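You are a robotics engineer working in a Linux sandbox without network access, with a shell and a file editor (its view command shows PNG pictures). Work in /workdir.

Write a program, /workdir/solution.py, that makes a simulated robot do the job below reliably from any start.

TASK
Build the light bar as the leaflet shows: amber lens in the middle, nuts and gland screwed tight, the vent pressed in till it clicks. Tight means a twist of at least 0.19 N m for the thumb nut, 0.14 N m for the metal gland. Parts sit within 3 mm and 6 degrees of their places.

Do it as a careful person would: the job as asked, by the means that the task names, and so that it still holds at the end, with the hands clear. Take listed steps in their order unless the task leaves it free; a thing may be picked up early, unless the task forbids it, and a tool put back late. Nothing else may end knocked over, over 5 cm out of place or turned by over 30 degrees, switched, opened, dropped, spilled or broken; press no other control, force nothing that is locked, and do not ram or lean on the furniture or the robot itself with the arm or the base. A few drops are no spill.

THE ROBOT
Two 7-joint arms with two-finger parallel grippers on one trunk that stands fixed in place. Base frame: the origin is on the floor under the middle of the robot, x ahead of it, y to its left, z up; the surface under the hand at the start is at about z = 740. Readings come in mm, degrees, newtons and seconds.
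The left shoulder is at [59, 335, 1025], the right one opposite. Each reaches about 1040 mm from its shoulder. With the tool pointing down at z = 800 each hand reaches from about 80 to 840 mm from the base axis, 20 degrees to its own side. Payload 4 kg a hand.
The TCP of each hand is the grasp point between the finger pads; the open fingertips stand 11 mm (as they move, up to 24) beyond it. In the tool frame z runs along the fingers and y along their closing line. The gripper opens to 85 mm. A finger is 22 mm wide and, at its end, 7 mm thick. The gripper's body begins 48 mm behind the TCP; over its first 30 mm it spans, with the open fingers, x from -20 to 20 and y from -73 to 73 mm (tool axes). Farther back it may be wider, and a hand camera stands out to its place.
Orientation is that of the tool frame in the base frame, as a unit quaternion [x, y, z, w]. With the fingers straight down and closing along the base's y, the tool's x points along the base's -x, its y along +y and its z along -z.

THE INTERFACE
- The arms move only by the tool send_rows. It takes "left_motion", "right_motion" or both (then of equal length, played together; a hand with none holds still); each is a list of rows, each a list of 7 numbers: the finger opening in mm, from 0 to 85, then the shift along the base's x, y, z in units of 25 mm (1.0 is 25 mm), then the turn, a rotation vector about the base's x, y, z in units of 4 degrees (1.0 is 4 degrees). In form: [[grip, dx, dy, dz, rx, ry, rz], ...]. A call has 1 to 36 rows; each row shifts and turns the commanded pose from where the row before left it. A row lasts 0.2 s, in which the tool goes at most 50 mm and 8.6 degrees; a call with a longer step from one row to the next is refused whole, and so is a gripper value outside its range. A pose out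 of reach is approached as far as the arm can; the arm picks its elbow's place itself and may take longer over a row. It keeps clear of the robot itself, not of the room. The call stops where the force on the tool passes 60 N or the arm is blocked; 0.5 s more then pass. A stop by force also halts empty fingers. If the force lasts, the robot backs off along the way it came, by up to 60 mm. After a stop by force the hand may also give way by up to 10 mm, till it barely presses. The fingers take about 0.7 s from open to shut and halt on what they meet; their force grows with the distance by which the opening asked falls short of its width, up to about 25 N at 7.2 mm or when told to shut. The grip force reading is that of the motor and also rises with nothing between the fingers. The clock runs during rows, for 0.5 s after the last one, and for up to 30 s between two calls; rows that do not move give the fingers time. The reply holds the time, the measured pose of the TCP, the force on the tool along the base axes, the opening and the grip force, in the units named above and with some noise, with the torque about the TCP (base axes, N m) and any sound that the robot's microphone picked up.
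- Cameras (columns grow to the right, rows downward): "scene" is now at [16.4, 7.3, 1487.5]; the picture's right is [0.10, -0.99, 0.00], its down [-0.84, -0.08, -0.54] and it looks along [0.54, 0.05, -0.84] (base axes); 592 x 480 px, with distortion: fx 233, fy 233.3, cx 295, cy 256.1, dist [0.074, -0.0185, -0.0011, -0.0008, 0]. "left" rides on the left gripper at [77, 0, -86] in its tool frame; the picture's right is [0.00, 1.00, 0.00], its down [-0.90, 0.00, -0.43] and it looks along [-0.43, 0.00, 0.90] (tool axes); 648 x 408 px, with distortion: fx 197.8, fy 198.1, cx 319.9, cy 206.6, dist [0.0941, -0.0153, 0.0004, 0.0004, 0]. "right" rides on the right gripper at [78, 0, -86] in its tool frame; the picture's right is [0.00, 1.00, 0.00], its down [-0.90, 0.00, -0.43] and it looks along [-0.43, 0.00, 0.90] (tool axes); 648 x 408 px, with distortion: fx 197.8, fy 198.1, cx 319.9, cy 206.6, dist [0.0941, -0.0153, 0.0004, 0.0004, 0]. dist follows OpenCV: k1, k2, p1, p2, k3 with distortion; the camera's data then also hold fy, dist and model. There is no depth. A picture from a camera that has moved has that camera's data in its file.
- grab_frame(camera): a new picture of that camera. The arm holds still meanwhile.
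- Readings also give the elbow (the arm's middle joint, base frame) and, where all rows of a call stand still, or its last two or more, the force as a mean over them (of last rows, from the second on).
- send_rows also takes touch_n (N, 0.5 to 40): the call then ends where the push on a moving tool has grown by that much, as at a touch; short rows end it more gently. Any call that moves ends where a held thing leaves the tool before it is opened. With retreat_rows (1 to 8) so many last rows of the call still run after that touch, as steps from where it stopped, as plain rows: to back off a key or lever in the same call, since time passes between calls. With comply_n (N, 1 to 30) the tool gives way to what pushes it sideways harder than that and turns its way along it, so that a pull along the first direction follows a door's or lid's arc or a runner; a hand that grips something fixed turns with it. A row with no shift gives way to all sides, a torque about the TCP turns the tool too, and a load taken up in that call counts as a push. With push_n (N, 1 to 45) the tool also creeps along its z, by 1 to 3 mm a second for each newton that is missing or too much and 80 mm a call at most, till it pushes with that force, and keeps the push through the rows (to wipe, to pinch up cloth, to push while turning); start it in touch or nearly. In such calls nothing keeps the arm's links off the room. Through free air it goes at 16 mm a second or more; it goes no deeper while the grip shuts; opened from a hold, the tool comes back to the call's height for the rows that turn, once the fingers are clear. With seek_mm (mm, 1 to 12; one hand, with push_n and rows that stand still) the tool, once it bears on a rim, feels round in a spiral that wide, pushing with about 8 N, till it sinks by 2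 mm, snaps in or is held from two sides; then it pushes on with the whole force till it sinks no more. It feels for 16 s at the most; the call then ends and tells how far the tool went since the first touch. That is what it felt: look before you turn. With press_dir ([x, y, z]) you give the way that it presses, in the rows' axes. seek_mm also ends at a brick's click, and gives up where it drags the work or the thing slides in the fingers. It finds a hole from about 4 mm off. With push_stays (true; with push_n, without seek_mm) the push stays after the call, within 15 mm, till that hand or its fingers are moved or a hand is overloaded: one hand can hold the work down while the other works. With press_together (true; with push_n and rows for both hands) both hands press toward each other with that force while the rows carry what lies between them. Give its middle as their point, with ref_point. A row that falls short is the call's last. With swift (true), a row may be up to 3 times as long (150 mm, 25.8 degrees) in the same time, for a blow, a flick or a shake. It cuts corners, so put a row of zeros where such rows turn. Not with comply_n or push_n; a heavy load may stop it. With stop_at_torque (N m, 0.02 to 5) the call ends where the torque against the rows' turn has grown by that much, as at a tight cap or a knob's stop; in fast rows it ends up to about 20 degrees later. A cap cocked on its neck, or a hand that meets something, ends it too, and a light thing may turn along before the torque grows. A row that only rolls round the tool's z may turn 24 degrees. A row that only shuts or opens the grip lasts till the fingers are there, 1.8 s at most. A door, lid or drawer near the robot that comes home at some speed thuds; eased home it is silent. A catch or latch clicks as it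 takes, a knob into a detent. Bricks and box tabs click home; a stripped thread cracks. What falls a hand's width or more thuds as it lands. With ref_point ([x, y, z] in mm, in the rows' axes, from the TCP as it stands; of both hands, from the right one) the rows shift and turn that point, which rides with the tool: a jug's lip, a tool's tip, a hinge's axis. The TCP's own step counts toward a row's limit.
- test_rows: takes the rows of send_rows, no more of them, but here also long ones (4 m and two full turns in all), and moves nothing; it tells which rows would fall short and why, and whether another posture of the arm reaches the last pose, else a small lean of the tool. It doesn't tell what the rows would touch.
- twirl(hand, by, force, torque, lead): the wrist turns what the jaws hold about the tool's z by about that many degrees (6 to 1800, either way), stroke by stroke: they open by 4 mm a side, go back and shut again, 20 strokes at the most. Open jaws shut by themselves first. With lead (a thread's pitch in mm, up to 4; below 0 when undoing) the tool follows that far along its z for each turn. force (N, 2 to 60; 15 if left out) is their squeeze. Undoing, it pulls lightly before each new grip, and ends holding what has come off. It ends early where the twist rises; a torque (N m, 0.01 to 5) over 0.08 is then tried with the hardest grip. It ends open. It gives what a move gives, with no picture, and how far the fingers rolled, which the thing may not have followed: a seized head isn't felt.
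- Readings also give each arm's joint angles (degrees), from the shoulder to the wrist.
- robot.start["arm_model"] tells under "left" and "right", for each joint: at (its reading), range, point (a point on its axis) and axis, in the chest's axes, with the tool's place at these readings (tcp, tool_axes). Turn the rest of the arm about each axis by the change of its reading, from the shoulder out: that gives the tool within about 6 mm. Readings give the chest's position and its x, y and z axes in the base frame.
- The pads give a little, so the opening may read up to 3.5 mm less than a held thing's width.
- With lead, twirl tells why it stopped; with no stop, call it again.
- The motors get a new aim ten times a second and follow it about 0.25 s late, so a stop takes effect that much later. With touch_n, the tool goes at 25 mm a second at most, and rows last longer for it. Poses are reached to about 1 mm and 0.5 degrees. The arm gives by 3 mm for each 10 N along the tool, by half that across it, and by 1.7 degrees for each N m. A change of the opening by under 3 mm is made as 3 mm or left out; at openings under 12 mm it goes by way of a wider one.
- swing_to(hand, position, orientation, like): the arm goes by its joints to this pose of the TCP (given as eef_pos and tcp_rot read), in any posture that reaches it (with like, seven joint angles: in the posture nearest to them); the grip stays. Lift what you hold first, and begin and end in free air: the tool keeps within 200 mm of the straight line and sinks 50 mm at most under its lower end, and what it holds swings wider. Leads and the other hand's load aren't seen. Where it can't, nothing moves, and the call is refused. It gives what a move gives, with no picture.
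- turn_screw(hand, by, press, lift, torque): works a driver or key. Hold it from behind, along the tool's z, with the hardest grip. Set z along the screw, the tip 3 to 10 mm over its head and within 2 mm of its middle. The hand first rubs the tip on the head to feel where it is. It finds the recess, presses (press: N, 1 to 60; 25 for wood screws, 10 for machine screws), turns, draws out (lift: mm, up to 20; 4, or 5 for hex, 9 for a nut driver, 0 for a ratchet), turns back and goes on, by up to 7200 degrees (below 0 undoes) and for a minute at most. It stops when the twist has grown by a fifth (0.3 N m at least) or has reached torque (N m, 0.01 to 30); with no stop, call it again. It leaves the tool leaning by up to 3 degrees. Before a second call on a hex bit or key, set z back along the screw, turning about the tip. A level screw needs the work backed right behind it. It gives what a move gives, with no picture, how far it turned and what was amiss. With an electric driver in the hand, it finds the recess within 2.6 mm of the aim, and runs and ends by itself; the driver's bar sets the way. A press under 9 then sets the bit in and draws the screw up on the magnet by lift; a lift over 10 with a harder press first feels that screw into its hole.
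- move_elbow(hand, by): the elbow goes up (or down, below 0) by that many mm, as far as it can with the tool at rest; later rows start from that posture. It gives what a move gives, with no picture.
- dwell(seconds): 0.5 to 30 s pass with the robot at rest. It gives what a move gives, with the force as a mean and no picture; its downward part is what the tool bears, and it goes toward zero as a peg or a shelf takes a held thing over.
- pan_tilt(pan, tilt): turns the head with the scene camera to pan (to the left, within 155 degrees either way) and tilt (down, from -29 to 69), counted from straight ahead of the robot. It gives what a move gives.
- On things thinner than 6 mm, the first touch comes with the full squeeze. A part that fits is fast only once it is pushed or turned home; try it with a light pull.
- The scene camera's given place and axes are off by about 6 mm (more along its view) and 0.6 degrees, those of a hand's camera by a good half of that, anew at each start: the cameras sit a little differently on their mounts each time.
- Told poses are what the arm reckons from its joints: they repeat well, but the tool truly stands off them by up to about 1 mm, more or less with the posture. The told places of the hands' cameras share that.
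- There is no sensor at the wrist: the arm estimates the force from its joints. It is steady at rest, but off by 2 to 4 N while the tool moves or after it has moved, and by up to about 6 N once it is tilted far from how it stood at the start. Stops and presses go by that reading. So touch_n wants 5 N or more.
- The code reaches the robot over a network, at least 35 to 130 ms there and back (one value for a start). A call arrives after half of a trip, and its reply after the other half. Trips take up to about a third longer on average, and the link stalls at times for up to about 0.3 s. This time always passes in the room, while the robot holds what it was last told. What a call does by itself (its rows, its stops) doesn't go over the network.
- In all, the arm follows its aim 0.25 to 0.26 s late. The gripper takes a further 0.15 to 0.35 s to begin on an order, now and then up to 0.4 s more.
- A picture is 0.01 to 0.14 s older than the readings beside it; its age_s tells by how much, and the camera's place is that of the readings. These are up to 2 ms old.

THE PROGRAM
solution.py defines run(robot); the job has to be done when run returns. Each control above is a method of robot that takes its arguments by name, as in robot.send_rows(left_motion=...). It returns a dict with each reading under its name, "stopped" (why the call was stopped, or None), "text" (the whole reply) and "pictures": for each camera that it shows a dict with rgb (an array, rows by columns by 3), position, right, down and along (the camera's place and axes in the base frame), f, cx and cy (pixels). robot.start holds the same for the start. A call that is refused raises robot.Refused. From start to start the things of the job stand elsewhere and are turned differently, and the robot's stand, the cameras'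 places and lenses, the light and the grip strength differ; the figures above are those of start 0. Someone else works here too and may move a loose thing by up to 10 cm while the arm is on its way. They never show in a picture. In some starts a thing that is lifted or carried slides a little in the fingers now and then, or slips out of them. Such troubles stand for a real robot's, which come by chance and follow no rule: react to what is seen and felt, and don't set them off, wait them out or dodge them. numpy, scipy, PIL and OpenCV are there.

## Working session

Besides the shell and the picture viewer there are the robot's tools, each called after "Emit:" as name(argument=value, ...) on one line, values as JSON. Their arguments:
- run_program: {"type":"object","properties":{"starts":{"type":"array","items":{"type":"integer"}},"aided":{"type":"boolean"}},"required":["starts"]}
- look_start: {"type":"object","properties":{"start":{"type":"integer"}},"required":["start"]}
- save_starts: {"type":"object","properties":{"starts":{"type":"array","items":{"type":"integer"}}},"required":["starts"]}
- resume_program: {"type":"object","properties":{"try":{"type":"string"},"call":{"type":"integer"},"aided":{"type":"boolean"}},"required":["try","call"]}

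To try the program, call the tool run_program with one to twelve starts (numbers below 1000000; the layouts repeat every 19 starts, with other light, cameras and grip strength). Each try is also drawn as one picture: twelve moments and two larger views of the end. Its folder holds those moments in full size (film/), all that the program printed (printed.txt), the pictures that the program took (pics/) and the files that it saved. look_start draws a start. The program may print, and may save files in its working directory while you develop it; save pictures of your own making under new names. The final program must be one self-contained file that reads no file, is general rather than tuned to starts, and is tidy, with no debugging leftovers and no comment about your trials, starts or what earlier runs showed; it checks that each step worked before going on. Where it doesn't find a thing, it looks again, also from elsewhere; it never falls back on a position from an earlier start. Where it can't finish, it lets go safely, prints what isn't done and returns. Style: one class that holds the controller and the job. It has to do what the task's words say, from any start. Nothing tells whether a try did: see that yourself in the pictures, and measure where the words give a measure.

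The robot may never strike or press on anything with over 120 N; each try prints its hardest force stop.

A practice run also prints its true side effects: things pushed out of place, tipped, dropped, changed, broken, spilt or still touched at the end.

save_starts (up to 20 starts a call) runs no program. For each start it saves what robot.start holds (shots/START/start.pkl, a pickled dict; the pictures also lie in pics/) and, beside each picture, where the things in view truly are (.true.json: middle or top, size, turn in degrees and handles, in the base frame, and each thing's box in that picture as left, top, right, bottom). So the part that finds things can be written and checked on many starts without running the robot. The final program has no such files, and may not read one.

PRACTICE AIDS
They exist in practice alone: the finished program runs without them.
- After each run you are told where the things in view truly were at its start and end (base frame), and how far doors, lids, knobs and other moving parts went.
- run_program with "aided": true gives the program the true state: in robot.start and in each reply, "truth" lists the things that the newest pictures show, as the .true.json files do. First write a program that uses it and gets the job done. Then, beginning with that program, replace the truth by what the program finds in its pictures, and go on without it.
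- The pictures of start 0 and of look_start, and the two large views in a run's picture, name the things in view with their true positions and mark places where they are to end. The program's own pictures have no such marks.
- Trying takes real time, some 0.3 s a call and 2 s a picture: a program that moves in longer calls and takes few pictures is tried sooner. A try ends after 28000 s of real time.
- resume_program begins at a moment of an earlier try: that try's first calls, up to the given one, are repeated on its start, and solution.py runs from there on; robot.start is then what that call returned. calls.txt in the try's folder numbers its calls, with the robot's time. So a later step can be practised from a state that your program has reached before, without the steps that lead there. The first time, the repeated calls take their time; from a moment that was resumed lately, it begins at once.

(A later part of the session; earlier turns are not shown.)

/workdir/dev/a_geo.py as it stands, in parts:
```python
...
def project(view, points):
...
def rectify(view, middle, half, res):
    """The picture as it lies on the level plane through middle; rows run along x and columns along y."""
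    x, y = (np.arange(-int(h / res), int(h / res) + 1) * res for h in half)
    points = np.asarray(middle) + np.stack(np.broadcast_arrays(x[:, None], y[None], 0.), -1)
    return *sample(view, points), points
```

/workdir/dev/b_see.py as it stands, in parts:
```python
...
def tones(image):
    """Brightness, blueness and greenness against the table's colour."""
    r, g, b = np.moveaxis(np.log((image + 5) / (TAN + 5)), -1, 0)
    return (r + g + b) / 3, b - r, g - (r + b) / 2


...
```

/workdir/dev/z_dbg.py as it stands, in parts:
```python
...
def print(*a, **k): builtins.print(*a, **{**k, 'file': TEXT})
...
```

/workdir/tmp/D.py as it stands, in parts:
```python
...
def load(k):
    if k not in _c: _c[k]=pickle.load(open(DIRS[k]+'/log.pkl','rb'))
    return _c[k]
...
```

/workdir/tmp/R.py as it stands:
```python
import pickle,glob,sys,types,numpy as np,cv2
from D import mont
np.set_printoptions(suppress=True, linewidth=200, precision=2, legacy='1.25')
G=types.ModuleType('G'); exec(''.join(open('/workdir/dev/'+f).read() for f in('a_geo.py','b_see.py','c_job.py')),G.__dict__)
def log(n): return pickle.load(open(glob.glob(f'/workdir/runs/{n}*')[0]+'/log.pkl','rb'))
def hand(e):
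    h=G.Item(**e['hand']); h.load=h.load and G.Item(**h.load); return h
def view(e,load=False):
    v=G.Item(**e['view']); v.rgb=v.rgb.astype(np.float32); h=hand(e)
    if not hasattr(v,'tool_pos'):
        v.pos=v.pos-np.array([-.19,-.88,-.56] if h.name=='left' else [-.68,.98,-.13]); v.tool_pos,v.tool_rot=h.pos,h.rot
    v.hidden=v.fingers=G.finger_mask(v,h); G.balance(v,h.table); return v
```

View /workdir/tmp/a.png

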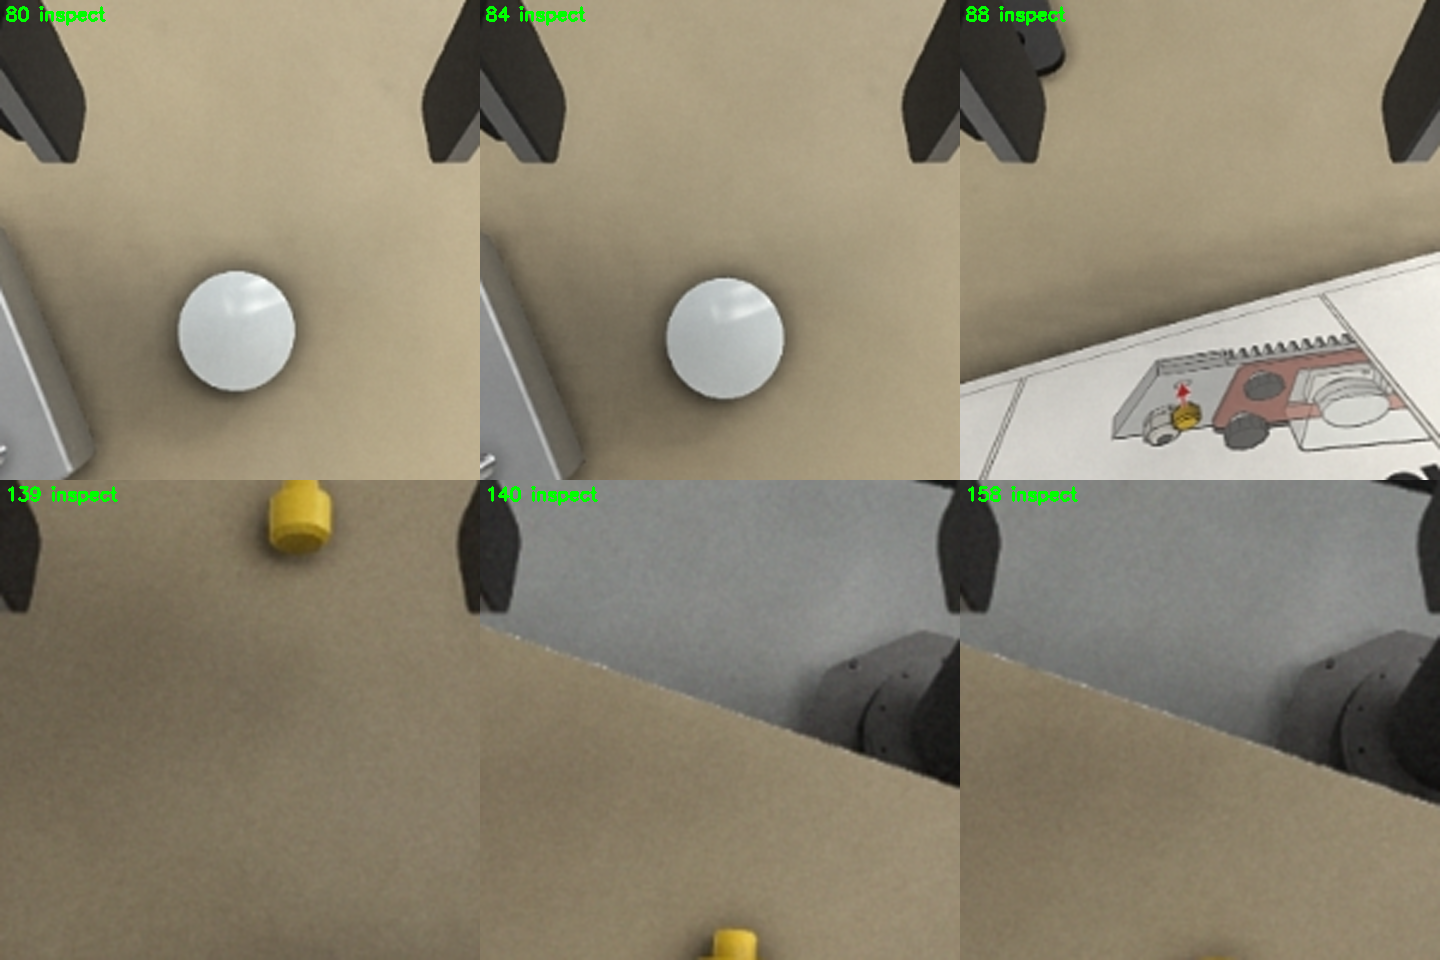

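```bash
cd /workdir/tmp; cat > t40.py <<'E'
from R import *
import sys
def L_(n): return pickle.load(open(f'/workdir/runs/{n}/log.pkl','rb'))
L=L_('036_start8')
last=None
for i,e in enumerate(L):
    for t in e['truth'] or []:
        if 'vent' in t['name']:
            s=(t['centre'],t.get('tilt'),t.get('size'))
            if s!=last: print(i,e['tag'],e['kind'],round(e['clock']),s)
            last=s
L=L_('036_start17')
last={}
for i,e in enumerate(L):
    for t in e['truth'] or []:
        if 'cup' in t['name'] or 'refl' in t['name']:
            s=(t['centre'],t.get('tilt'))
            if s!=last.get(t['name']): print(i,e['tag'],e['kind'],round(e['clock']),t['name'],s)
            last[t['name']]=s
L=L_('036_start2')
for i in (80,84):
    v=view(L[i]); img,valid,p=G.rectify(v,np.array([579,128,754.]),(10,10),2)
    l,b,g=G.tones(img); print(l.round(2)[::2,::2], b.mean())
E
python3 t40.py; grep -n -A12 "STEP cup" ../runs/036_start17/dev.txt | tail -32 | cut -c1-250
```

```text
0 survey driver 15 reflector cup ([485.0, 351.0, 752.0], 0)
0 survey driver 15 reflector cup ([596.0, 521.0, 752.0], 0)
0 survey driver 15 reflector cup ([653.0, 233.0, 752.0], 0)
1 calibrate driver 24 reflector cup ([485.0, 351.0, 752.0], 0)
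1 calibrate driver 24 reflector cup ([596.0, 521.0, 752.0], 0)
1 calibrate driver 24 reflector cup ([653.0, 233.0, 752.0], 0)
2 calibrate driver 26 reflector cup ([485.0, 351.0, 752.0], 0)
2 calibrate driver 26 reflector cup ([596.0, 521.0, 752.0], 0)
2 calibrate driver 26 reflector cup ([653.0, 233.0, 752.0], 0)
3 calibrate driver 31 reflector cup ([485.0, 351.0, 752.0], 0)
3 calibrate driver 31 reflector cup ([596.0, 521.0, 752.0], 0)
3 calibrate driver 31 reflector cup ([653.0, 233.0, 752.0], 0)
4 calibrate driver 34 reflector cup ([485.0, 351.0, 752.0], 0)
4 calibrate driver 34 reflector cup ([596.0, 521.0, 752.0], 0)
4 calibrate driver 34 reflector cup ([653.0, 233.0, 752.0], 0)
5 calibrate driver 37 reflector cup ([485.0, 351.0, 752.0], 0)
5 calibrate driver 37 reflector cup ([596.0, 521.0, 752.0], 0)
5 calibrate driver 37 reflector cup ([653.0, 233.0, 752.0], 0)
6 calibrate driver 41 reflector cup ([485.0, 351.0, 752.0], 0)
6 calibrate driver 41 reflector cup ([596.0, 521.0, 752.0], 0)
6 calibrate driver 41 reflector cup ([653.0, 233.0, 752.0], 0)
7 calibrate driver 45 reflector cup ([485.0, 351.0, 752.0], 0)
7 calibrate driver 45 reflector cup ([596.0, 521.0, 752.0], 0)
7 calibrate driver 45 reflector cup ([653.0, 233.0, 752.0], 0)
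8 calibrate driver 48 reflector cup ([485.0, 351.0, 752.0], 0)
8 calibrate driver 48 reflector cup ([596.0, 521.0, 752.0], 0)
8 calibrate driver 48 reflector cup ([653.0, 233.0, 752.0], 0)
9 calibrate driver 59 reflector cup ([485.0, 351.0, 752.0], 0)
9 calibrate driver 59 reflector cup ([596.0, 521.0, 752.0], 0)
9 calibrate driver 59 reflector cup ([653.0, 233.0, 752.0], 0)
10 calibrate driver 61 reflector cup ([485.0, 351.0, 752.0], 0)
10 calibrate driver 61 reflector cup ([596.0, 521.0, 752.0], 0)
10 calibrate driver 61 reflector cup ([653.0, 233.0, 752.0], 0)
11 calibrate driver 66 reflector cup ([485.0, 351.0, 752.0], 0)
11 calibrate driver 66 reflector cup ([596.0, 521.0, 752.0], 0)
11 calibrate driver 66 reflector cup ([653.0, 233.0, 752.0], 0)
12 calibrate driver 69 reflector cup ([485.0, 351.0, 752.0], 0)
12 calibrate driver 69 reflector cup ([596.0, 521.0, 752.0], 0)
12 calibrate driver 69 reflector cup ([653.0, 233.0, 752.0], 0)
13 calibrate driver 72 reflector cup ([485.0, 351.0, 752.0], 0)
13 calibrate driver 72 reflector cup ([596.0, 521.0, 752.0], 0)
13 calibrate driver 72 reflector cup ([653.0, 233.0, 752.0], 0)
14 calibrate driver 76 reflector cup ([485.0, 351.0, 752.0], 0)
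14 calibrate driver 76 reflector cup ([596.0, 521.0, 752.0], 0)
14 calibrate driver 76 reflector cup ([653.0, 233.0, 752.0], 0)
15 calibrate driver 80 reflector cup ([485.0, 351.0, 752.0], 0)
15 calibrate driver 80 reflector cup ([596.0, 521.0, 752.0], 0)
15 calibrate driver 80 reflector cup ([653.0, 233.0, 752.0], 0)
16 calibrate driver 82 reflector cup ([485.0, 351.0, 752.0], 0)
16 calibrate driver 82 reflector cup ([596.0, 521.0, 752.0], 0)
16 calibrate driver 82 reflector cup ([653.0, 233.0, 752.0], 0)
17 survey driver 90 reflector cup ([485.0, 351.0, 752.0], 0)
17 survey driver 90 reflector cup ([596.0, 521.0, 752.0], 0)
17 survey driver 90 reflector cup ([653.0, 233.0, 752.0], 0)
18 survey driver 97 reflector cup ([485.0, 351.0, 752.0], 0)
18 survey driver 97 reflector cup ([596.0, 521.0, 752.0], 0)
18 survey driver 97 reflector cup ([653.0, 233.0, 752.0], 0)
19 survey driver 107 reflector cup ([485.0, 351.0, 752.0], 0)
19 survey driver 107 reflector cup ([596.0, 521.0, 752.0], 0)
19 survey driver 107 reflector cup ([653.0, 233.0, 752.0], 0)
20 survey driver 114 reflector cup ([485.0, 351.0, 752.0], 0)
20 survey driver 114 reflector cup ([596.0, 521.0, 752.0], 0)
20 survey driver 114 reflector cup ([653.0, 233.0, 752.0], 0)
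21 survey driver 121 reflector cup ([485.0, 351.0, 752.0], 0)
21 survey driver 121 reflector cup ([596.0, 521.0, 752.0], 0)
21 survey driver 121 reflector cup ([653.0, 233.0, 752.0], 0)
22 survey driver 129 reflector cup ([485.0, 351.0, 752.0], 0)
22 survey driver 129 reflector cup ([596.0, 521.0, 752.0], 0)
22 survey driver 129 reflector cup ([653.0, 233.0, 752.0], 0)
23 inspect driver 135 reflector cup ([485.0, 351.0, 752.0], 0)
23 inspect driver 135 reflector cup ([596.0, 521.0, 752.0], 0)
23 inspect driver 135 reflector cup ([653.0, 233.0, 752.0], 0)
24 inspect driver 145 reflector cup ([485.0, 351.0, 752.0], 0)
24 inspect driver 145 reflector cup ([596.0, 521.0, 752.0], 0)
24 inspect driver 145 reflector cup ([653.0, 233.0, 752.0], 0)
25 take:hover driver 149 reflector cup ([485.0, 351.0, 752.0], 0)
25 take:hover driver 149 reflector cup ([596.0, 521.0, 752.0], 0)
25 take:hover driver 149 reflector cup ([653.0, 233.0, 752.0], 0)
26 take:held driver 154 reflector cup ([485.0, 351.0, 752.0], 0)
26 take:held driver 154 reflector cup ([596.0, 521.0, 752.0], 0)
26 take:held driver 154 reflector cup ([653.0, 233.0, 752.0], 0)
27 locate driver 159 reflector cup ([485.0, 351.0, 752.0], 0)
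27 locate driver 159 reflector cup ([596.0, 521.0, 752.0], 0)
27 locate driver 159 reflector cup ([653.0, 233.0, 752.0], 0)
28 place driver 164 reflector cup ([485.0, 351.0, 752.0], 0)
28 place driver 164 reflector cup ([596.0, 521.0, 752.0], 0)
28 place driver 164 reflector cup ([653.0, 233.0, 752.0], 0)
29 place driver 185 reflector cup ([485.0, 351.0, 752.0], 0)
29 place driver 185 reflector cup ([596.0, 521.0, 752.0], 0)
29 place driver 185 reflector cup ([653.0, 233.0, 752.0], 0)
30 inspect module 188 reflector cup ([485.0, 351.0, 752.0], 0)
30 inspect module 188 reflector cup ([596.0, 521.0, 752.0], 0)
30 inspect module 188 reflector cup ([653.0, 233.0, 752.0], 0)
31 take:hover module 193 reflector cup ([485.0, 351.0, 752.0], 0)
31 take:hover module 193 reflector cup ([596.0, 521.0, 752.0], 0)
31 take:hover module 193 reflector cup ([653.0, 233.0, 752.0], 0)
32 take:held module 198 reflector cup ([485.0, 351.0, 752.0], 0)
32 take:held module 198 reflector cup ([596.0, 521.0, 752.0], 0)
32 take:held module 198 reflector cup ([653.0, 233.0, 752.0], 0)
33 locate module 203 reflector cup ([485.0, 351.0, 752.0], 0)
33 locate module 203 reflector cup ([596.0, 521.0, 752.0], 0)
33 locate module 203 reflector cup ([653.0, 233.0, 752.0], 0)
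34 place module 207 reflector cup ([485.0, 351.0, 752.0], 0)
34 place module 207 reflector cup ([596.0, 521.0, 752.0], 0)
34 place module 207 reflector cup ([653.0, 233.0, 752.0], 0)
35 place module 230 reflector cup ([485.0, 351.0, 752.0], 0)
35 place module 230 reflector cup ([596.0, 521.0, 752.0], 0)
35 place module 230 reflector cup ([653.0, 233.0, 752.0], 0)
36 inspect module 233 reflector cup ([485.0, 351.0, 752.0], 0)
36 inspect module 233 reflector cup ([596.0, 521.0, 752.0], 0)
36 inspect module 233 reflector cup ([653.0, 233.0, 752.0], 0)
37 take:hover module 239 reflector cup ([485.0, 351.0, 752.0], 0)
37 take:hover module 239 reflector cup ([596.0, 521.0, 752.0], 0)
37 take:hover module 239 reflector cup ([653.0, 233.0, 752.0], 0)
38 take:held module 244 reflector cup ([485.0, 351.0, 752.0], 0)
38 take:held module 244 reflector cup ([596.0, 521.0, 752.0], 0)
38 take:held module 244 reflector cup ([653.0, 233.0, 752.0], 0)
39 locate module 249 reflector cup ([485.0, 351.0, 752.0], 0)
39 locate module 249 reflector cup ([596.0, 521.0, 752.0], 0)
39 locate module 249 reflector cup ([653.0, 233.0, 752.0], 0)
40 place module 253 reflector cup ([485.0, 351.0, 752.0], 0)
40 place module 253 reflector cup ([596.0, 521.0, 752.0], 0)
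40 place module 253 reflector cup ([653.0, 233.0, 752.0], 0)
41 place module 277 reflector cup ([485.0, 351.0, 752.0], 0)
41 place module 277 reflector cup ([596.0, 521.0, 752.0], 0)
41 place module 277 reflector cup ([653.0, 233.0, 752.0], 0)
42 inspect module 281 reflector cup ([485.0, 351.0, 752.0], 0)
42 inspect module 281 reflector cup ([596.0, 521.0, 752.0], 0)
42 inspect module 281 reflector cup ([653.0, 233.0, 752.0], 0)
43 take:hover module 286 reflector cup ([485.0, 351.0, 752.0], 0)
43 take:hover module 286 reflector cup ([596.0, 521.0, 752.0], 0)
43 take:hover module 286 reflector cup ([653.0, 233.0, 752.0], 0)
44 take:held module 290 reflector cup ([485.0, 351.0, 752.0], 0)
44 take:held module 290 reflector cup ([596.0, 521.0, 752.0], 0)
44 take:held module 290 reflector cup ([653.0, 233.0, 752.0], 0)
45 locate module 296 reflector cup ([485.0, 351.0, 752.0], 0)
45 locate module 296 reflector cup ([596.0, 521.0, 752.0], 0)
45 locate module 296 reflector cup ([653.0, 233.0, 752.0], 0)
46 place module 300 reflector cup ([485.0, 351.0, 752.0], 0)
46 place module 300 reflector cup ([596.0, 521.0, 752.0], 0)
46 place module 300 reflector cup ([653.0, 233.0, 752.0], 0)
47 place module 323 reflector cup ([485.0, 351.0, 752.0], 0)
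47 place module 323 reflector cup ([596.0, 521.0, 752.0], 0)
47 place module 323 reflector cup ([653.0, 233.0, 752.0], 0)
48 inspect cup 327 reflector cup ([485.0, 351.0, 752.0], 0)
48 inspect cup 327 reflector cup ([596.0, 521.0, 752.0], 0)
48 inspect cup 327 reflector cup ([653.0, 233.0, 752.0], 0)
49 take:hover cup 330 reflector cup ([485.0, 351.0, 752.0], 0)
49 take:hover cup 330 reflector cup ([596.0, 521.0, 752.0], 0)
49 take:hover cup 330 reflector cup ([653.0, 233.0, 752.0], 0)
50 take:held cup 335 reflector cup ([485.0, 351.0, 753.0], 0)
50 take:held cup 335 reflector cup ([596.0, 521.0, 752.0], 0)
50 take:held cup 335 reflector cup ([653.0, 233.0, 752.0], 0)
51 locate cup 340 reflector cup ([536.0, 18.0, 862.0], 1)
51 locate cup 340 reflector cup ([596.0, 521.0, 752.0], 0)
51 locate cup 340 reflector cup ([653.0, 233.0, 752.0], 0)
52 place cup 344 reflector cup ([614.0, 36.0, 800.0], 0)
52 place cup 344 reflector cup ([596.0, 521.0, 752.0], 0)
52 place cup 344 reflector cup ([653.0, 233.0, 752.0], 0)
53 place cup 365 reflector cup ([613.0, 35.0, 778.0], 0)
53 place cup 365 reflector cup ([596.0, 521.0, 752.0], 0)
53 place cup 365 reflector cup ([653.0, 233.0, 752.0], 0)
54 inspect cup 368 reflector cup ([613.0, 35.0, 778.0], 0)
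54 inspect cup 368 reflector cup ([596.0, 521.0, 752.0], 0)
54 inspect cup 368 reflector cup ([653.0, 233.0, 752.0], 0)
55 take:hover cup 371 reflector cup ([613.0, 35.0, 778.0], 0)
55 take:hover cup 371 reflector cup ([596.0, 521.0, 752.0], 0)
55 take:hover cup 371 reflector cup ([653.0, 233.0, 752.0], 0)
56 take:held cup 376 reflector cup ([613.0, 35.0, 778.0], 0)
56 take:held cup 376 reflector cup ([596.0, 521.0, 752.0], 0)
56 take:held cup 376 reflector cup ([653.0, 232.0, 753.0], 0)
57 locate cup 381 reflector cup ([613.0, 35.0, 778.0], 0)
57 locate cup 381 reflector cup ([596.0, 521.0, 752.0], 0)
57 locate cup 381 reflector cup ([538.0, -15.0, 862.0], 0)
58 place cup 385 reflector cup ([613.0, 35.0, 778.0], 0)
58 place cup 385 reflector cup ([596.0, 521.0, 752.0], 0)
58 place cup 385 reflector cup ([615.0, -13.0, 800.0], 0)
59 place cup 406 reflector cup ([613.0, 35.0, 778.0], 0)
59 place cup 406 reflector cup ([596.0, 521.0, 752.0], 0)
59 place cup 406 reflector cup ([614.0, -12.0, 778.0], 0)
60 inspect cup 411 reflector cup ([613.0, 35.0, 778.0], 0)
60 inspect cup 411 reflector cup ([596.0, 521.0, 752.0], 0)
60 inspect cup 411 reflector cup ([614.0, -12.0, 778.0], 0)
61 take:hover cup 414 reflector cup ([613.0, 35.0, 778.0], 0)
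61 take:hover cup 414 reflector cup ([596.0, 521.0, 752.0], 0)
61 take:hover cup 414 reflector cup ([614.0, -12.0, 778.0], 0)
62 take:held cup 419 reflector cup ([613.0, 35.0, 778.0], 0)
62 take:held cup 419 reflector cup ([596.0, 521.0, 753.0], 1)
62 take:held cup 419 reflector cup ([614.0, -12.0, 778.0], 0)
63 inspect cup 428 reflector cup ([613.0, 35.0, 778.0], 0)
63 inspect cup 428 reflector cup ([589.0, 378.0, 754.0], 59)
63 inspect cup 428 reflector cup ([614.0, -12.0, 778.0], 0)
64 survey cup 435 reflector cup ([613.0, 35.0, 778.0], 0)
64 survey cup 435 reflector cup ([589.0, 378.0, 754.0], 59)
64 survey cup 435 reflector cup ([614.0, -12.0, 778.0], 0)
65 survey cup 444 reflector cup ([613.0, 35.0, 778.0], 0)
65 survey cup 444 reflector cup ([589.0, 378.0, 754.0], 59)
65 survey cup 444 reflector cup ([614.0, -12.0, 778.0], 0)
66 survey cup 455 reflector cup ([613.0, 35.0, 778.0], 0)
66 survey cup 455 reflector cup ([589.0, 378.0, 754.0], 59)
66 survey cup 455 reflector cup ([614.0, -12.0, 778.0], 0)
67 inspect cup 463 reflector cup ([613.0, 35.0, 778.0], 0)
67 inspect cup 463 reflector cup ([589.0, 378.0, 754.0], 59)
67 inspect cup 463 reflector cup ([614.0, -12.0, 778.0], 0)
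68 survey cup 466 reflector cup ([613.0, 35.0, 778.0], 0)
68 survey cup 466 reflector cup ([589.0, 378.0, 754.0], 59)
68 survey cup 466 reflector cup ([614.0, -12.0, 778.0], 0)
69 survey cup 473 reflector cup ([613.0, 35.0, 778.0], 0)
69 survey cup 473 reflector cup ([589.0, 378.0, 754.0], 59)
69 survey cup 473 reflector cup ([614.0, -12.0, 778.0], 0)
70 survey cup 483 reflector cup ([613.0, 35.0, 778.0], 0)
70 survey cup 483 reflector cup ([589.0, 378.0, 754.0], 59)
70 survey cup 483 reflector cup ([614.0, -12.0, 778.0], 0)
71 inspect cup 494 reflector cup ([613.0, 35.0, 778.0], 0)
71 inspect cup 494 reflector cup ([589.0, 378.0, 754.0], 59)
71 inspect cup 494 reflector cup ([614.0, -12.0, 778.0], 0)
72 survey cup 498 reflector cup ([613.0, 35.0, 778.0], 0)
72 survey cup 498 reflector cup ([589.0, 378.0, 754.0], 59)
72 survey cup 498 reflector cup ([614.0, -12.0, 778.0], 0)
73 inspect cup 505 reflector cup ([613.0, 35.0, 778.0], 0)
73 inspect cup 505 reflector cup ([589.0, 378.0, 754.0], 59)
73 inspect cup 505 reflector cup ([614.0, -12.0, 778.0], 0)
74 survey cup 508 reflector cup ([613.0, 35.0, 778.0], 0)
74 survey cup 508 reflector cup ([589.0, 378.0, 754.0], 59)
74 survey cup 508 reflector cup ([614.0, -12.0, 778.0], 0)
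75 inspect cup 515 reflector cup ([613.0, 35.0, 778.0], 0)
75 inspect cup 515 reflector cup ([589.0, 378.0, 754.0], 59)
75 inspect cup 515 reflector cup ([614.0, -12.0, 778.0], 0)
76 survey cup 518 reflector cup ([613.0, 35.0, 778.0], 0)
76 survey cup 518 reflector cup ([589.0, 378.0, 754.0], 59)
76 survey cup 518 reflector cup ([614.0, -12.0, 778.0], 0)
77 inspect cup 524 reflector cup ([613.0, 35.0, 778.0], 0)
77 inspect cup 524 reflector cup ([589.0, 378.0, 754.0], 59)
77 inspect cup 524 reflector cup ([614.0, -12.0, 778.0], 0)
78 survey cup 531 reflector cup ([613.0, 35.0, 778.0], 0)
78 survey cup 531 reflector cup ([589.0, 378.0, 754.0], 59)
78 survey cup 531 reflector cup ([614.0, -12.0, 778.0], 0)
79 survey cup 538 reflector cup ([613.0, 35.0, 778.0], 0)
79 survey cup 538 reflector cup ([589.0, 378.0, 754.0], 59)
79 survey cup 538 reflector cup ([614.0, -12.0, 778.0], 0)
80 survey cup 545 reflector cup ([613.0, 35.0, 778.0], 0)
80 survey cup 545 reflector cup ([589.0, 378.0, 754.0], 59)
80 survey cup 545 reflector cup ([614.0, -12.0, 778.0], 0)
81 inspect cup 564 reflector cup ([613.0, 35.0, 778.0], 0)
81 inspect cup 564 reflector cup ([589.0, 378.0, 754.0], 59)
81 inspect cup 564 reflector cup ([614.0, -12.0, 778.0], 0)
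[[0.15 0.17 0.2  0.22 0.22 0.31]
 [0.13 0.13 0.18 0.22 0.31 0.32]
 [0.1  0.12 0.15 0.16 0.21 0.24]
 [0.09 0.1  0.14 0.16 0.18 0.21]
 [0.08 0.1  0.12 0.16 0.18 0.21]
 [0.09 0.11 0.12 0.15 0.17 0.2 ]] 0.2748358947405248
[[0.12 0.14 0.18 0.2  0.22 0.29]
 [0.09 0.12 0.16 0.21 0.34 0.34]
 [0.07 0.11 0.12 0.15 0.2  0.23]
 [0.07 0.1  0.11 0.15 0.19 0.22]
 [0.08 0.1  0.13 0.15 0.19 0.22]
 [0.1  0.11 0.12 0.15 0.18 0.2 ]] 0.27496716001089494
40:STEP cup [-57.1   0. ] 323
41-   [48 inspect]   inspect left cup [485. 350. 740.] [('cup', array([485.4, 350.6, 739.7]), 0.0, 0.75), ('cup', array([396.1, 301.6, 739.7]), -0.0, 0.2)]
42-   grasp left -15 z [ 0.  0. -1.] True 1.3
43-   [49 take:hover]   hover [-0.5  0.2  0. ] 0.0 0.61
44-   took cup err [ 0.  -0.7 -0.4] width 37.6
45-   [50 take:held]   [51 locate]   base left [615.8 -22.  740.3] -87.02 0.98 202
46-   drop 0.0   [52 place] drop 0.0
47-   seat (0, 0) 0.1 err [ 0.7 -0.1  0.1] [ 0.   0.  -0.2] 9.3
48-   [53 place]   confirm [0.  0.1] 0.35 change 1.03
49:STEP cup [-9.9  0. ] 365
50-   [54 inspect]   inspect left cup [654. 232. 740.] [('cup', array([653.6, 232.6, 739.7]), -0.0, 0.73)]
51-   grasp left -15 z [ 0.  0. -1.] True 1.0
52-   [55 take:hover]   hover [-0.2  0.   0. ] -0.0 0.59
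53-   took cup err [ 0.2  0.6 -0.3] width 37.2
54-   [56 take:held]   [57 locate]   base left [615.7 -22.3 740.3] -87.01 0.97 200
55-   drop 0.0   [58 place] drop 0.0
56-   seat (0, 0) -0.5 err [-0.   0.1 -0.5] [-0.2 -0.1  0.2] 8.1
57-   [59 place]   confirm [-0.5  0.3] 0.3 change 1.08
58:STEP cup [37.3  0. ] 406
59-   [60 inspect]   inspect left cup [597. 520. 740.] [('cup', array([596.1, 521.2, 739.7]), -0.0, 0.78)]
60-   grasp left -15 z [ 0.  0. -1.] True 2.4
61-   [61 take:hover]   hover [-0.4 -0.   0. ] -0.0 0.68
62-   took cup err [ 0.3 -0.5 -0.2] width 37.6
63-   [62 take:held]    heard: thud
64-   stop at [577.6 329.1 876.2] 423 28.1
65-Setback: the left hand was stopped: stopped in row 9 (left hand): the held thing left the tool; the commanded pose is now the measured one
66-   [63 inspect]   inspect left cup [578. 329. 876.] [('cup', array([589.2, 368.9, 739.7]), 0.0, 0.15)]
67-Setback: the cup is not where it was seen
68-   [64 survey]   [65 survey]   [66 survey]   [67 inspect]   inspect left cup [587. 368. 740.] [('cup', array([587.3, 373.4, 739.7]), -0.0, 0.18)]
69-Setback: the cup is not where it was seen
70-   [68 survey]   [69 survey]   [70 survey]   [71 inspect]   inspect left cup [679. 688. 740.] []
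```

```bash
cd /workdir/tmp; cat >> R.py <<'E'
def L_(n): return pickle.load(open(f'/workdir/runs/{n}/log.pkl','rb'))
def strip(L,idx,mid,half,res,out='/workdir/tmp/a.png',n=8):
    ims=[]
    for i in idx:
        v=view(L[i]); img,valid,p=G.rectify(v,np.array(mid,float),half,res)
        if valid.mean()<.6: continue
        im=np.ascontiguousarray(np.clip(img*valid[...,None],0,255)[::-1,::-1,::-1]).astype(np.uint8)
        cv2.putText(im,f"{i} {L[i]['tag'][:8]} {L[i]['kind']}",(3,12),0,.4,(0,255,0),1); ims.append(im)
    while len(ims)%n: ims.append(0*ims[0])
    cv2.imwrite(out,np.vstack([np.hstack(ims[j:j+n]) for j in range(0,len(ims),n)]))
E
python3 -c "
from R import *
L=L_('036_start8')
strip(L,range(100,141),(475,-190,750),(85,65),.8)
"; awk '/STEP gland/{p=1} /STEP vent/{p=0} p' ../runs/036_start8/dev.txt | cut -c1-200 | head -20
```

```text
STEP gland [146.7  20.1] 1476
   [126 inspect]   inspect right gland [ 811. -239.  740.] [('lying', array([ 808.9, -245.2,  740.3]), 216.0, 1.17)]
   no: right [ 801. -251.  768.] -144 short: row 4, 5 (row 4: joint 4 at its end (1 is at the shoulder); short by 7.0 mm and 20.0 degrees; another posture of the arm reaches the last pose)
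   grasp right 36 z [ 0.21  0.15 -0.97] False 18.5
   hover [0. 0. 0.] 0.0 1.17
   took lying err [ 0.1  0.6 -0.4] width 23.5
   [127 take:held]   [128 set_aside]   aside [ 680. -440.  740.] 210.0 30
   set down at [ 0.  -0.7 -0. ]
   [129 inspect]   inspect right lying [ 680. -440.  740.] [('lying', array([ 681.8, -442.4,  740.3]), 212.0, 1.36), ('lying', array([ 681.8, -442.2,  740.3]), 212.0, 1.35)]
   grasp right -148 z [ 0.42  0.26 -0.87] True 11.7
   hover [0. 0. 0.] 0.0 1.35
   took lying err [ 0.2 -0.5 -0.4] width 23.2
   [130 take:held]   [131 set_aside]   aside [ 656. -560.  740.] 270.0 -90
   set down at [ 0.1  0.2 -0.5]
   [132 inspect]   inspect right gland [ 656. -560.  740.] [('gland', array([ 655.8, -561.3,  740.3]), -0.0, 1.0)]
   grasp right -15 z [ 0.  0. -1.] True 1.3
   [133 take:hover]   hover [-0.3 -0.1  0. ] 0.0 1.0
   took gland err [0.1 0.2 0.1] width 23.5
   [134 take:held]   [135 locate]   base right [600.5 -10.2 740.5] -88.31 0.9 201
   drop 0.0   [136 place] drop 0.0
```

View /workdir/tmp/a.png

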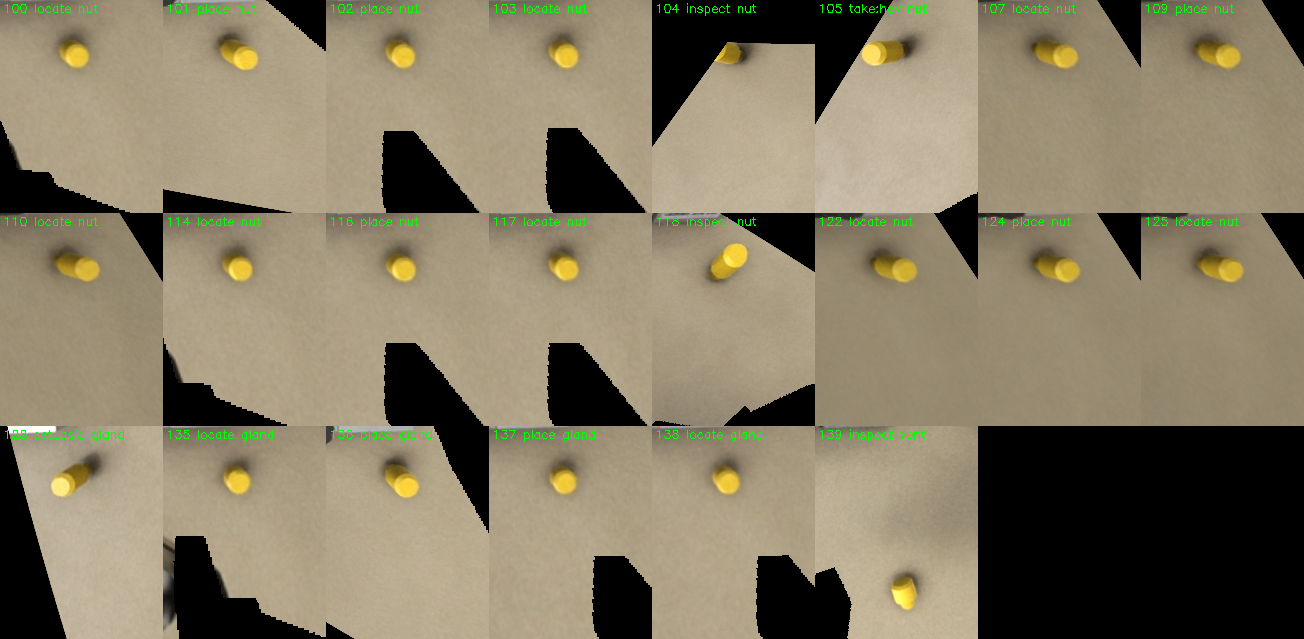

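```bash
cd /workdir/tmp; python3 -c "
from R import *
L=L_('036_start17')
strip(L,[63,67,64,65,77,78,79],(589,376,752),(36,36),.3,'a1.png',7)
L=L_('036_start8')
strip(L,[139,140,143,153,158,168,173],(429,-196,748),(36,36),.3,'a2.png',7)
a,b=cv2.imread('a1.png'),cv2.imread('a2.png')
cv2.imwrite('a.png',np.vstack([a,b]))
"; awk '/STEP gland/{p=1} /STEP vent/{p=0} p' ../runs/036_start12/dev.txt | cut -c1-220 | head -40
```

```text
STEP gland [146.7  20.1] 1586
   [142 inspect]   inspect right gland [ 645. -252.  739.] [('lying', array([ 641.9, -250. ,  739.2]), 140.0, 1.24)]
   grasp right 140 z [ 0.38 -0.32 -0.87] True 11.6
   hover [0. 0. 0.] 0.0 1.24
   took lying err [-0.1  0.   0. ] width 23.5
   [143 take:held]   [144 set_aside]   aside [ 656. -128.  739.] 90.0 90
   set down at [ 0.3 -0.6  1.1]
   [145 inspect]   inspect right gland [ 656. -128.  739.] [('gland', array([ 656.5, -128.4,  739.2]), 0.0, 1.0), ('lying', array([ 765.6, -176.8,  739.2]), 196.0, 0.0), ('lying', array([ 761.5, -162.8,  739.2]), 196.0, 
   grasp right 15 z [ 0.  0. -1.] True 1.1
   [146 take:hover]   hover [-0.5 -0.2 -0. ] -0.0 1.0
   took gland err [ 0.1  0.  -0.1] width 22.8
   [147 take:held]   [148 locate]   base right [517.8  52.2 739.4] -90.32 0.89 204
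   drop 0.0   [149 place] drop 0.0
   seat (0, 0) 1.7 err [ 0.8 -0.   1.7] [-0.2 -0.1 -0.1] 4.6
   [150 place]   confirm [-0.2 -0.2] 0.2 change 0.47
   [151 locate]   base right [520.4  51.2 739.6] -89.35 0.88 202
   twirl 1739 [ 0.2 -0.6  0.9] 0.0 ['fingers rolled: 0.0', 'strokes: 0', 'stopped: the jaws are shut, and hold nothing']
Setback: the gland is not on its thread
   [152 inspect]   inspect left gland [356.  99. 739.] []
Setback: the gland is not where it was seen
   [153 inspect]   inspect right gland [430. -20. 739.] [('lying', array([418.9,  -6.5, 739.2]), 56.0, 0.0), ('lying', array([334.2,  -3.5, 739.2]), 92.0, 0.0)]
Setback: the gland is not where it was seen
   [154 inspect]   inspect left gland [440.  98. 739.] []
Setback: the gland is not where it was seen
   [155 inspect]   inspect left gland [396. 262. 740.] []
Setback: the gland is not where it was seen
   [156 survey]   [157 inspect]   inspect right gland [ 671. -192.  739.] [('lying', array([ 671.5, -190.3,  739.2]), 76.0, 1.29), ('lying', array([ 766.5, -177.6,  739.2]), 160.0, 0.0), ('lying', array([ 764.3, -182.2, 
   grasp right 76 z [-0.12 -0.49 -0.87] True 13.8
   hover [0. 0. 0.] 0.0 1.29
   took lying err [ 0.1 -0.4 -0.4] width 22.8
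   [158 take:held]   [159 set_aside]   aside [ 656. -104.  739.] 90.0 90
   set down at [-0.5 -0.1  1.4]
   [160 inspect]   inspect right gland [ 656. -104.  739.] [('gland', array([ 655.8, -103.8,  739.2]), -0.0, 1.0), ('lying', array([ 760.8, -129.9,  739.2]), 200.0, 0.0)]
   grasp right 15 z [ 0.  0. -1.] True 1.2
   [161 take:hover]   hover [-0.4 -0.1 -0. ] 0.0 1.0
   took gland err [ 0.1 -0.4  0. ] width 23.5
   [162 take:held]   [163 locate]   base right [520.1  51.2 739.5] -89.37 0.89 202
   drop 0.0   [164 place] drop 0.0
   seat (0, 0) -0.1 err [-0.6  0.2 -0.1] [-0.1 -0.2  0.2] 6.5
   [165 place]   confirm [-0.5 -0.3] 1.0 change 1.0
```

View /workdir/tmp/a.png

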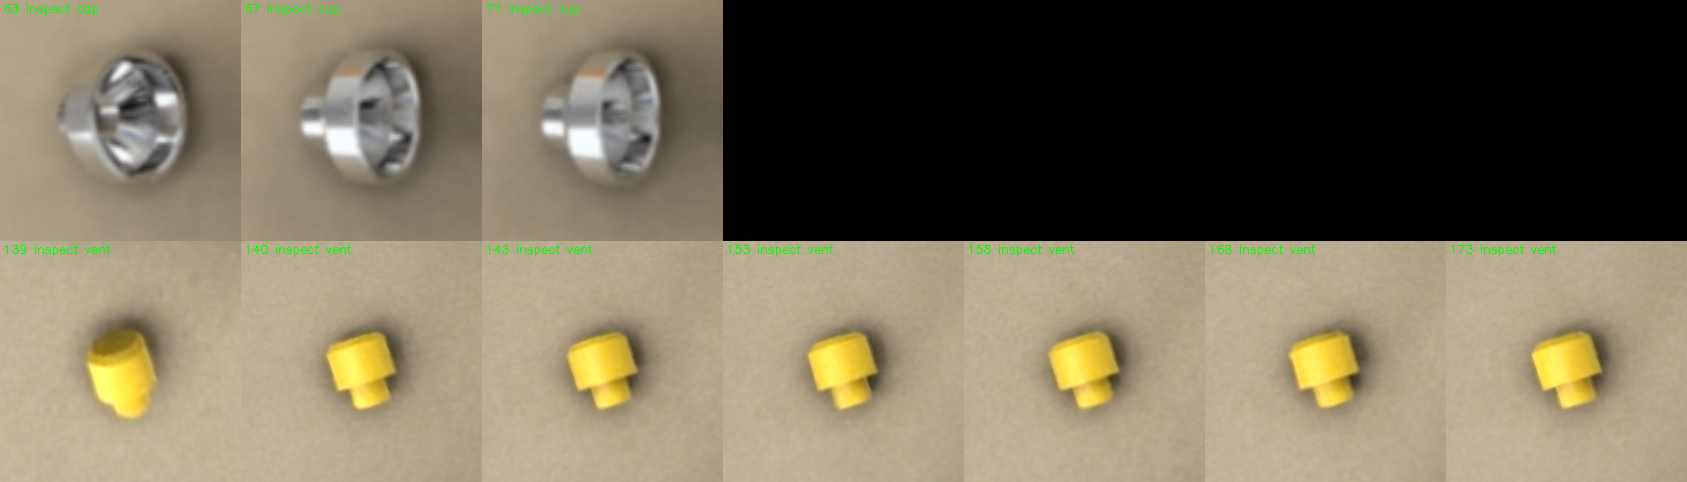

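```bash
cd /workdir/tmp; python3 -c "
from R import *
L=L_('036_start12')
ims=[]
for i,p in ((146,(656,-128,760)),(147,(656,-128,760)),(148,None),(149,None),(150,(537,-94.5,775)),(164,None),(165,(541,-95,775))):
    v=view(L[i]); c=G.project(v,np.array([p if p else v.tool_pos+v.tool_rot[:,2]*22],float))[0]
    h=50 if i not in(150,165) else 28
    im=cv2.getRectSubPix(v.rgb,(2*h,2*h),(float(c[0]),float(c[1])))
    im=np.ascontiguousarray(cv2.resize(np.clip(im,0,255).astype(np.uint8),(260,260),interpolation=cv2.INTER_CUBIC)[::-1,::-1,::-1]); cv2.putText(im,str(i),(3,14),0,.5,(0,255,0),1); ims.append(im)
cv2.imwrite('a.png',np.hstack(ims))
"; grep -h -A14 "STEP gland" ../runs/036_start*/dev.txt | grep -E "seat|confirm" | cut -c1-120; for d in ../runs/036_start*; do awk '/STEP gland/{p=1} /STEP vent/{p=0} p' $d/dev.txt | grep -E "seat|confirm" | cut -c1-100 | tr '\n' ' '; echo; done
```

```text
   seat (0, 0) 1.7 err [ 0.8 -0.   1.7] [-0.2 -0.1 -0.1] 4.6
   [150 place]   confirm [-0.2 -0.2] 0.2 change 0.47
   seat (0, 0) -0.1 err [ 0.3  0.1 -0.1] [-0.1 -0.1  0.2] 7.1
   [150 place]   confirm [ 0.2 -0. ] 1.0 change 1.01
   seat (0, 0) -0.2 err [-0.1 -0.3 -0.2] [ 0.2 -0.2 -0.2] 7.5
   [152 place]   confirm [-0.3 -0.2] 1.0 change 1.01
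   seat (0, 0) -0.0 err [-0.6  0.2 -0. ] [ 0.2  0.3 -0.2] 5.8
   [145 place]   confirm [-0.3 -0.1] 1.0 change 1.03
   seat (0, 0) -0.3 err [-0.1 -0.2 -0.3] [ 0.6 -0.1 -0.4] 6.9
   [144 place]   confirm [-0.3  0.1] 1.0 change 1.01
   seat (0, 0) -0.0 err [-0.3  0.3 -0. ] [ 0.1 -0.2 -0.1] 7.3
   [151 place]   confirm [-0.1 -0.4] 1.0 change 1.06
   seat (0, 0) 0.0 err [0.4 0.1 0. ] [0.2 0.  0.2] 4.4    [151 place]   confirm [0.4 0. ] 1.0 change 1.04 

   seat (0, 0) 1.7 err [ 0.8 -0.   1.7] [-0.2 -0.1 -0.1] 4.6    [150 place]   confirm [-0.2 -0.2] 0.2 change 0.47    seat (0, 0) -0.1 err [-0.6  0.2 -0.1] [-0.1 -0.2  0.2] 6.5    [165 place]   confirm [-0.5 -0.3] 1.0 change 1.0 
   seat (0, 0) -0.1 err [ 0.3  0.1 -0.1] [-0.1 -0.1  0.2] 7.1    [150 place]   confirm [ 0.2 -0. ] 1.0 change 1.01 



   seat (0, 0) -0.2 err [-0.1 -0.3 -0.2] [ 0.2 -0.2 -0.2] 7.5    [152 place]   confirm [-0.3 -0.2] 1.0 change 1.01 
   seat (0, 0) -0.0 err [-0.6  0.2 -0. ] [ 0.2  0.3 -0.2] 5.8    [145 place]   confirm [-0.3 -0.1] 1.0 change 1.03 
   seat (0, 0) -0.3 err [-0.1 -0.2 -0.3] [ 0.6 -0.1 -0.4] 6.9    [144 place]   confirm [-0.3  0.1] 1.0 change 1.01 
   seat (0, 0) -0.7 err [-0.7 -0.3 -0.7] [-0.2  0.1 -0.1] 7.2    [137 place]   confirm [-0.6 -0.3] 1.0 change 1.06 
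   seat (0, 0) -0.0 err [-0.3  0.3 -0. ] [ 0.1 -0.2 -0.1] 7.3    [151 place]   confirm [-0.1 -0.4] 1.0 change 1.06 
```

View /workdir/tmp/a.png

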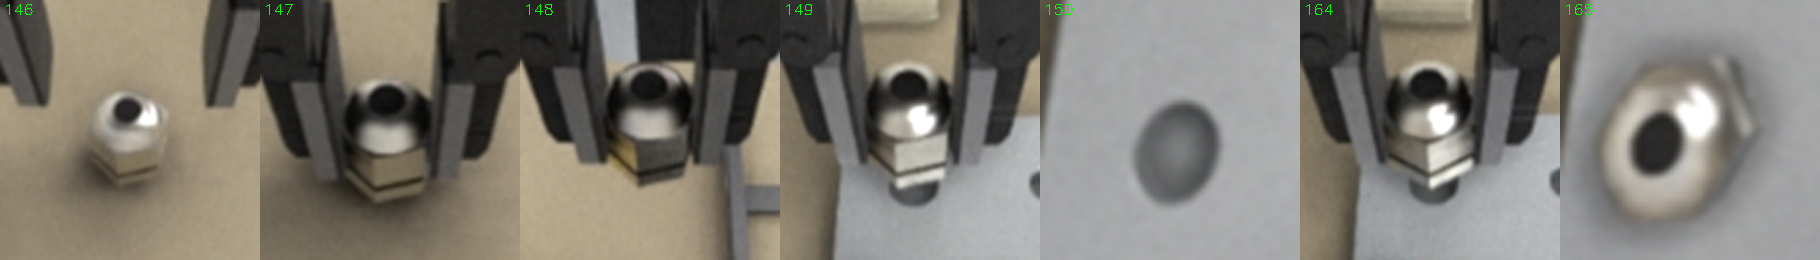

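```bash
cd /workdir/tmp; cat > st.py <<'E'
import re,glob,sys,collections,numpy as np
S=collections.defaultdict(list); C=collections.defaultdict(list); N=collections.defaultdict(list)
for f in sum((glob.glob(f'/workdir/runs/{r}_start*/dev.txt') for r in sys.argv[1:]),[]):
    k=None; last=None
    for l in open(f):
        if l.startswith('STEP'): k=l.split()[1]
        m=re.search(r'seat \((.*?)\) (\S+) ',l)
        if m:
            if last is not None: N[k].append(last)
            last=float(m[2])
        m=re.search(r'confirm \[(.*?)\] (\S+) change (\S+)',l)
        if m: S[k].append(last); C[k].append((float(m[2]),float(m[3]))); last=None
for k in S:
    c=np.array(C[k]); p=lambda a:np.round(np.percentile(a,[0,5,50,95,100]),2)
    print(k,len(S[k]),'h',p(S[k]),'share',p(c[:,0]),'chg',p(c[:,1]),'miss',N[k])
E
python3 st.py 036
```

```text
driver 12 h [-0.4  -0.4   0.    0.19  0.3 ] share [0.99 0.99 1.   1.   1.  ] chg [0.32 0.36 0.6  0.68 0.71] miss []
module 36 h [-0.4 -0.3  0.   0.4  0.5] share [0.88 0.89 0.99 1.   1.  ] chg [1.   1.03 1.09 1.14 1.14] miss []
cup 34 h [-0.8  -0.64 -0.15  0.33  0.4 ] share [0.24 0.26 0.34 0.41 0.42] chg [0.9  0.96 1.11 1.28 1.35] miss [5.5, 6.1, 5.1, 6.7, 5.2, 5.5, 5.1, 5.1, 6.2]
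flood 19 h [-3.1  -2.02 -1.3  -1.   -1.  ] share [0.96 0.98 1.   1.   1.  ] chg [1.29 1.4  1.5  1.63 1.64] miss []
amber 10 h [-2.   -1.96 -1.4  -1.09 -1.  ] share [1. 1. 1. 1. 1.] chg [1.2  1.22 1.38 1.44 1.47] miss [-inf]
gasket 9 h [4.   5.12 7.4  7.92 8.  ] share [0.85 0.85 0.87 0.88 0.88] chg [0.   0.37 0.98 1.05 1.06] miss []
hood 8 h [-0.3  -0.3  -0.05  0.16  0.2 ] share [0.68 0.68 0.72 0.73 0.73] chg [0.82 0.85 0.94 1.03 1.04] miss []
nut 32 h [-0.8  -0.64 -0.2   0.8   1.1 ] share [0.58 0.58 0.75 0.95 0.95] chg [0.55 0.57 0.7  0.85 0.88] miss []
gland 9 h [-0.7  -0.54 -0.1   1.02  1.7 ] share [0.2  0.52 1.   1.   1.  ] chg [0.47 0.68 1.01 1.06 1.06] miss []
vent 7 h [0.7  0.73 0.9  0.97 1.  ] share [1. 1. 1. 1. 1.] chg [1.02 1.02 1.04 1.12 1.13] miss [5.9, 6.7]
```

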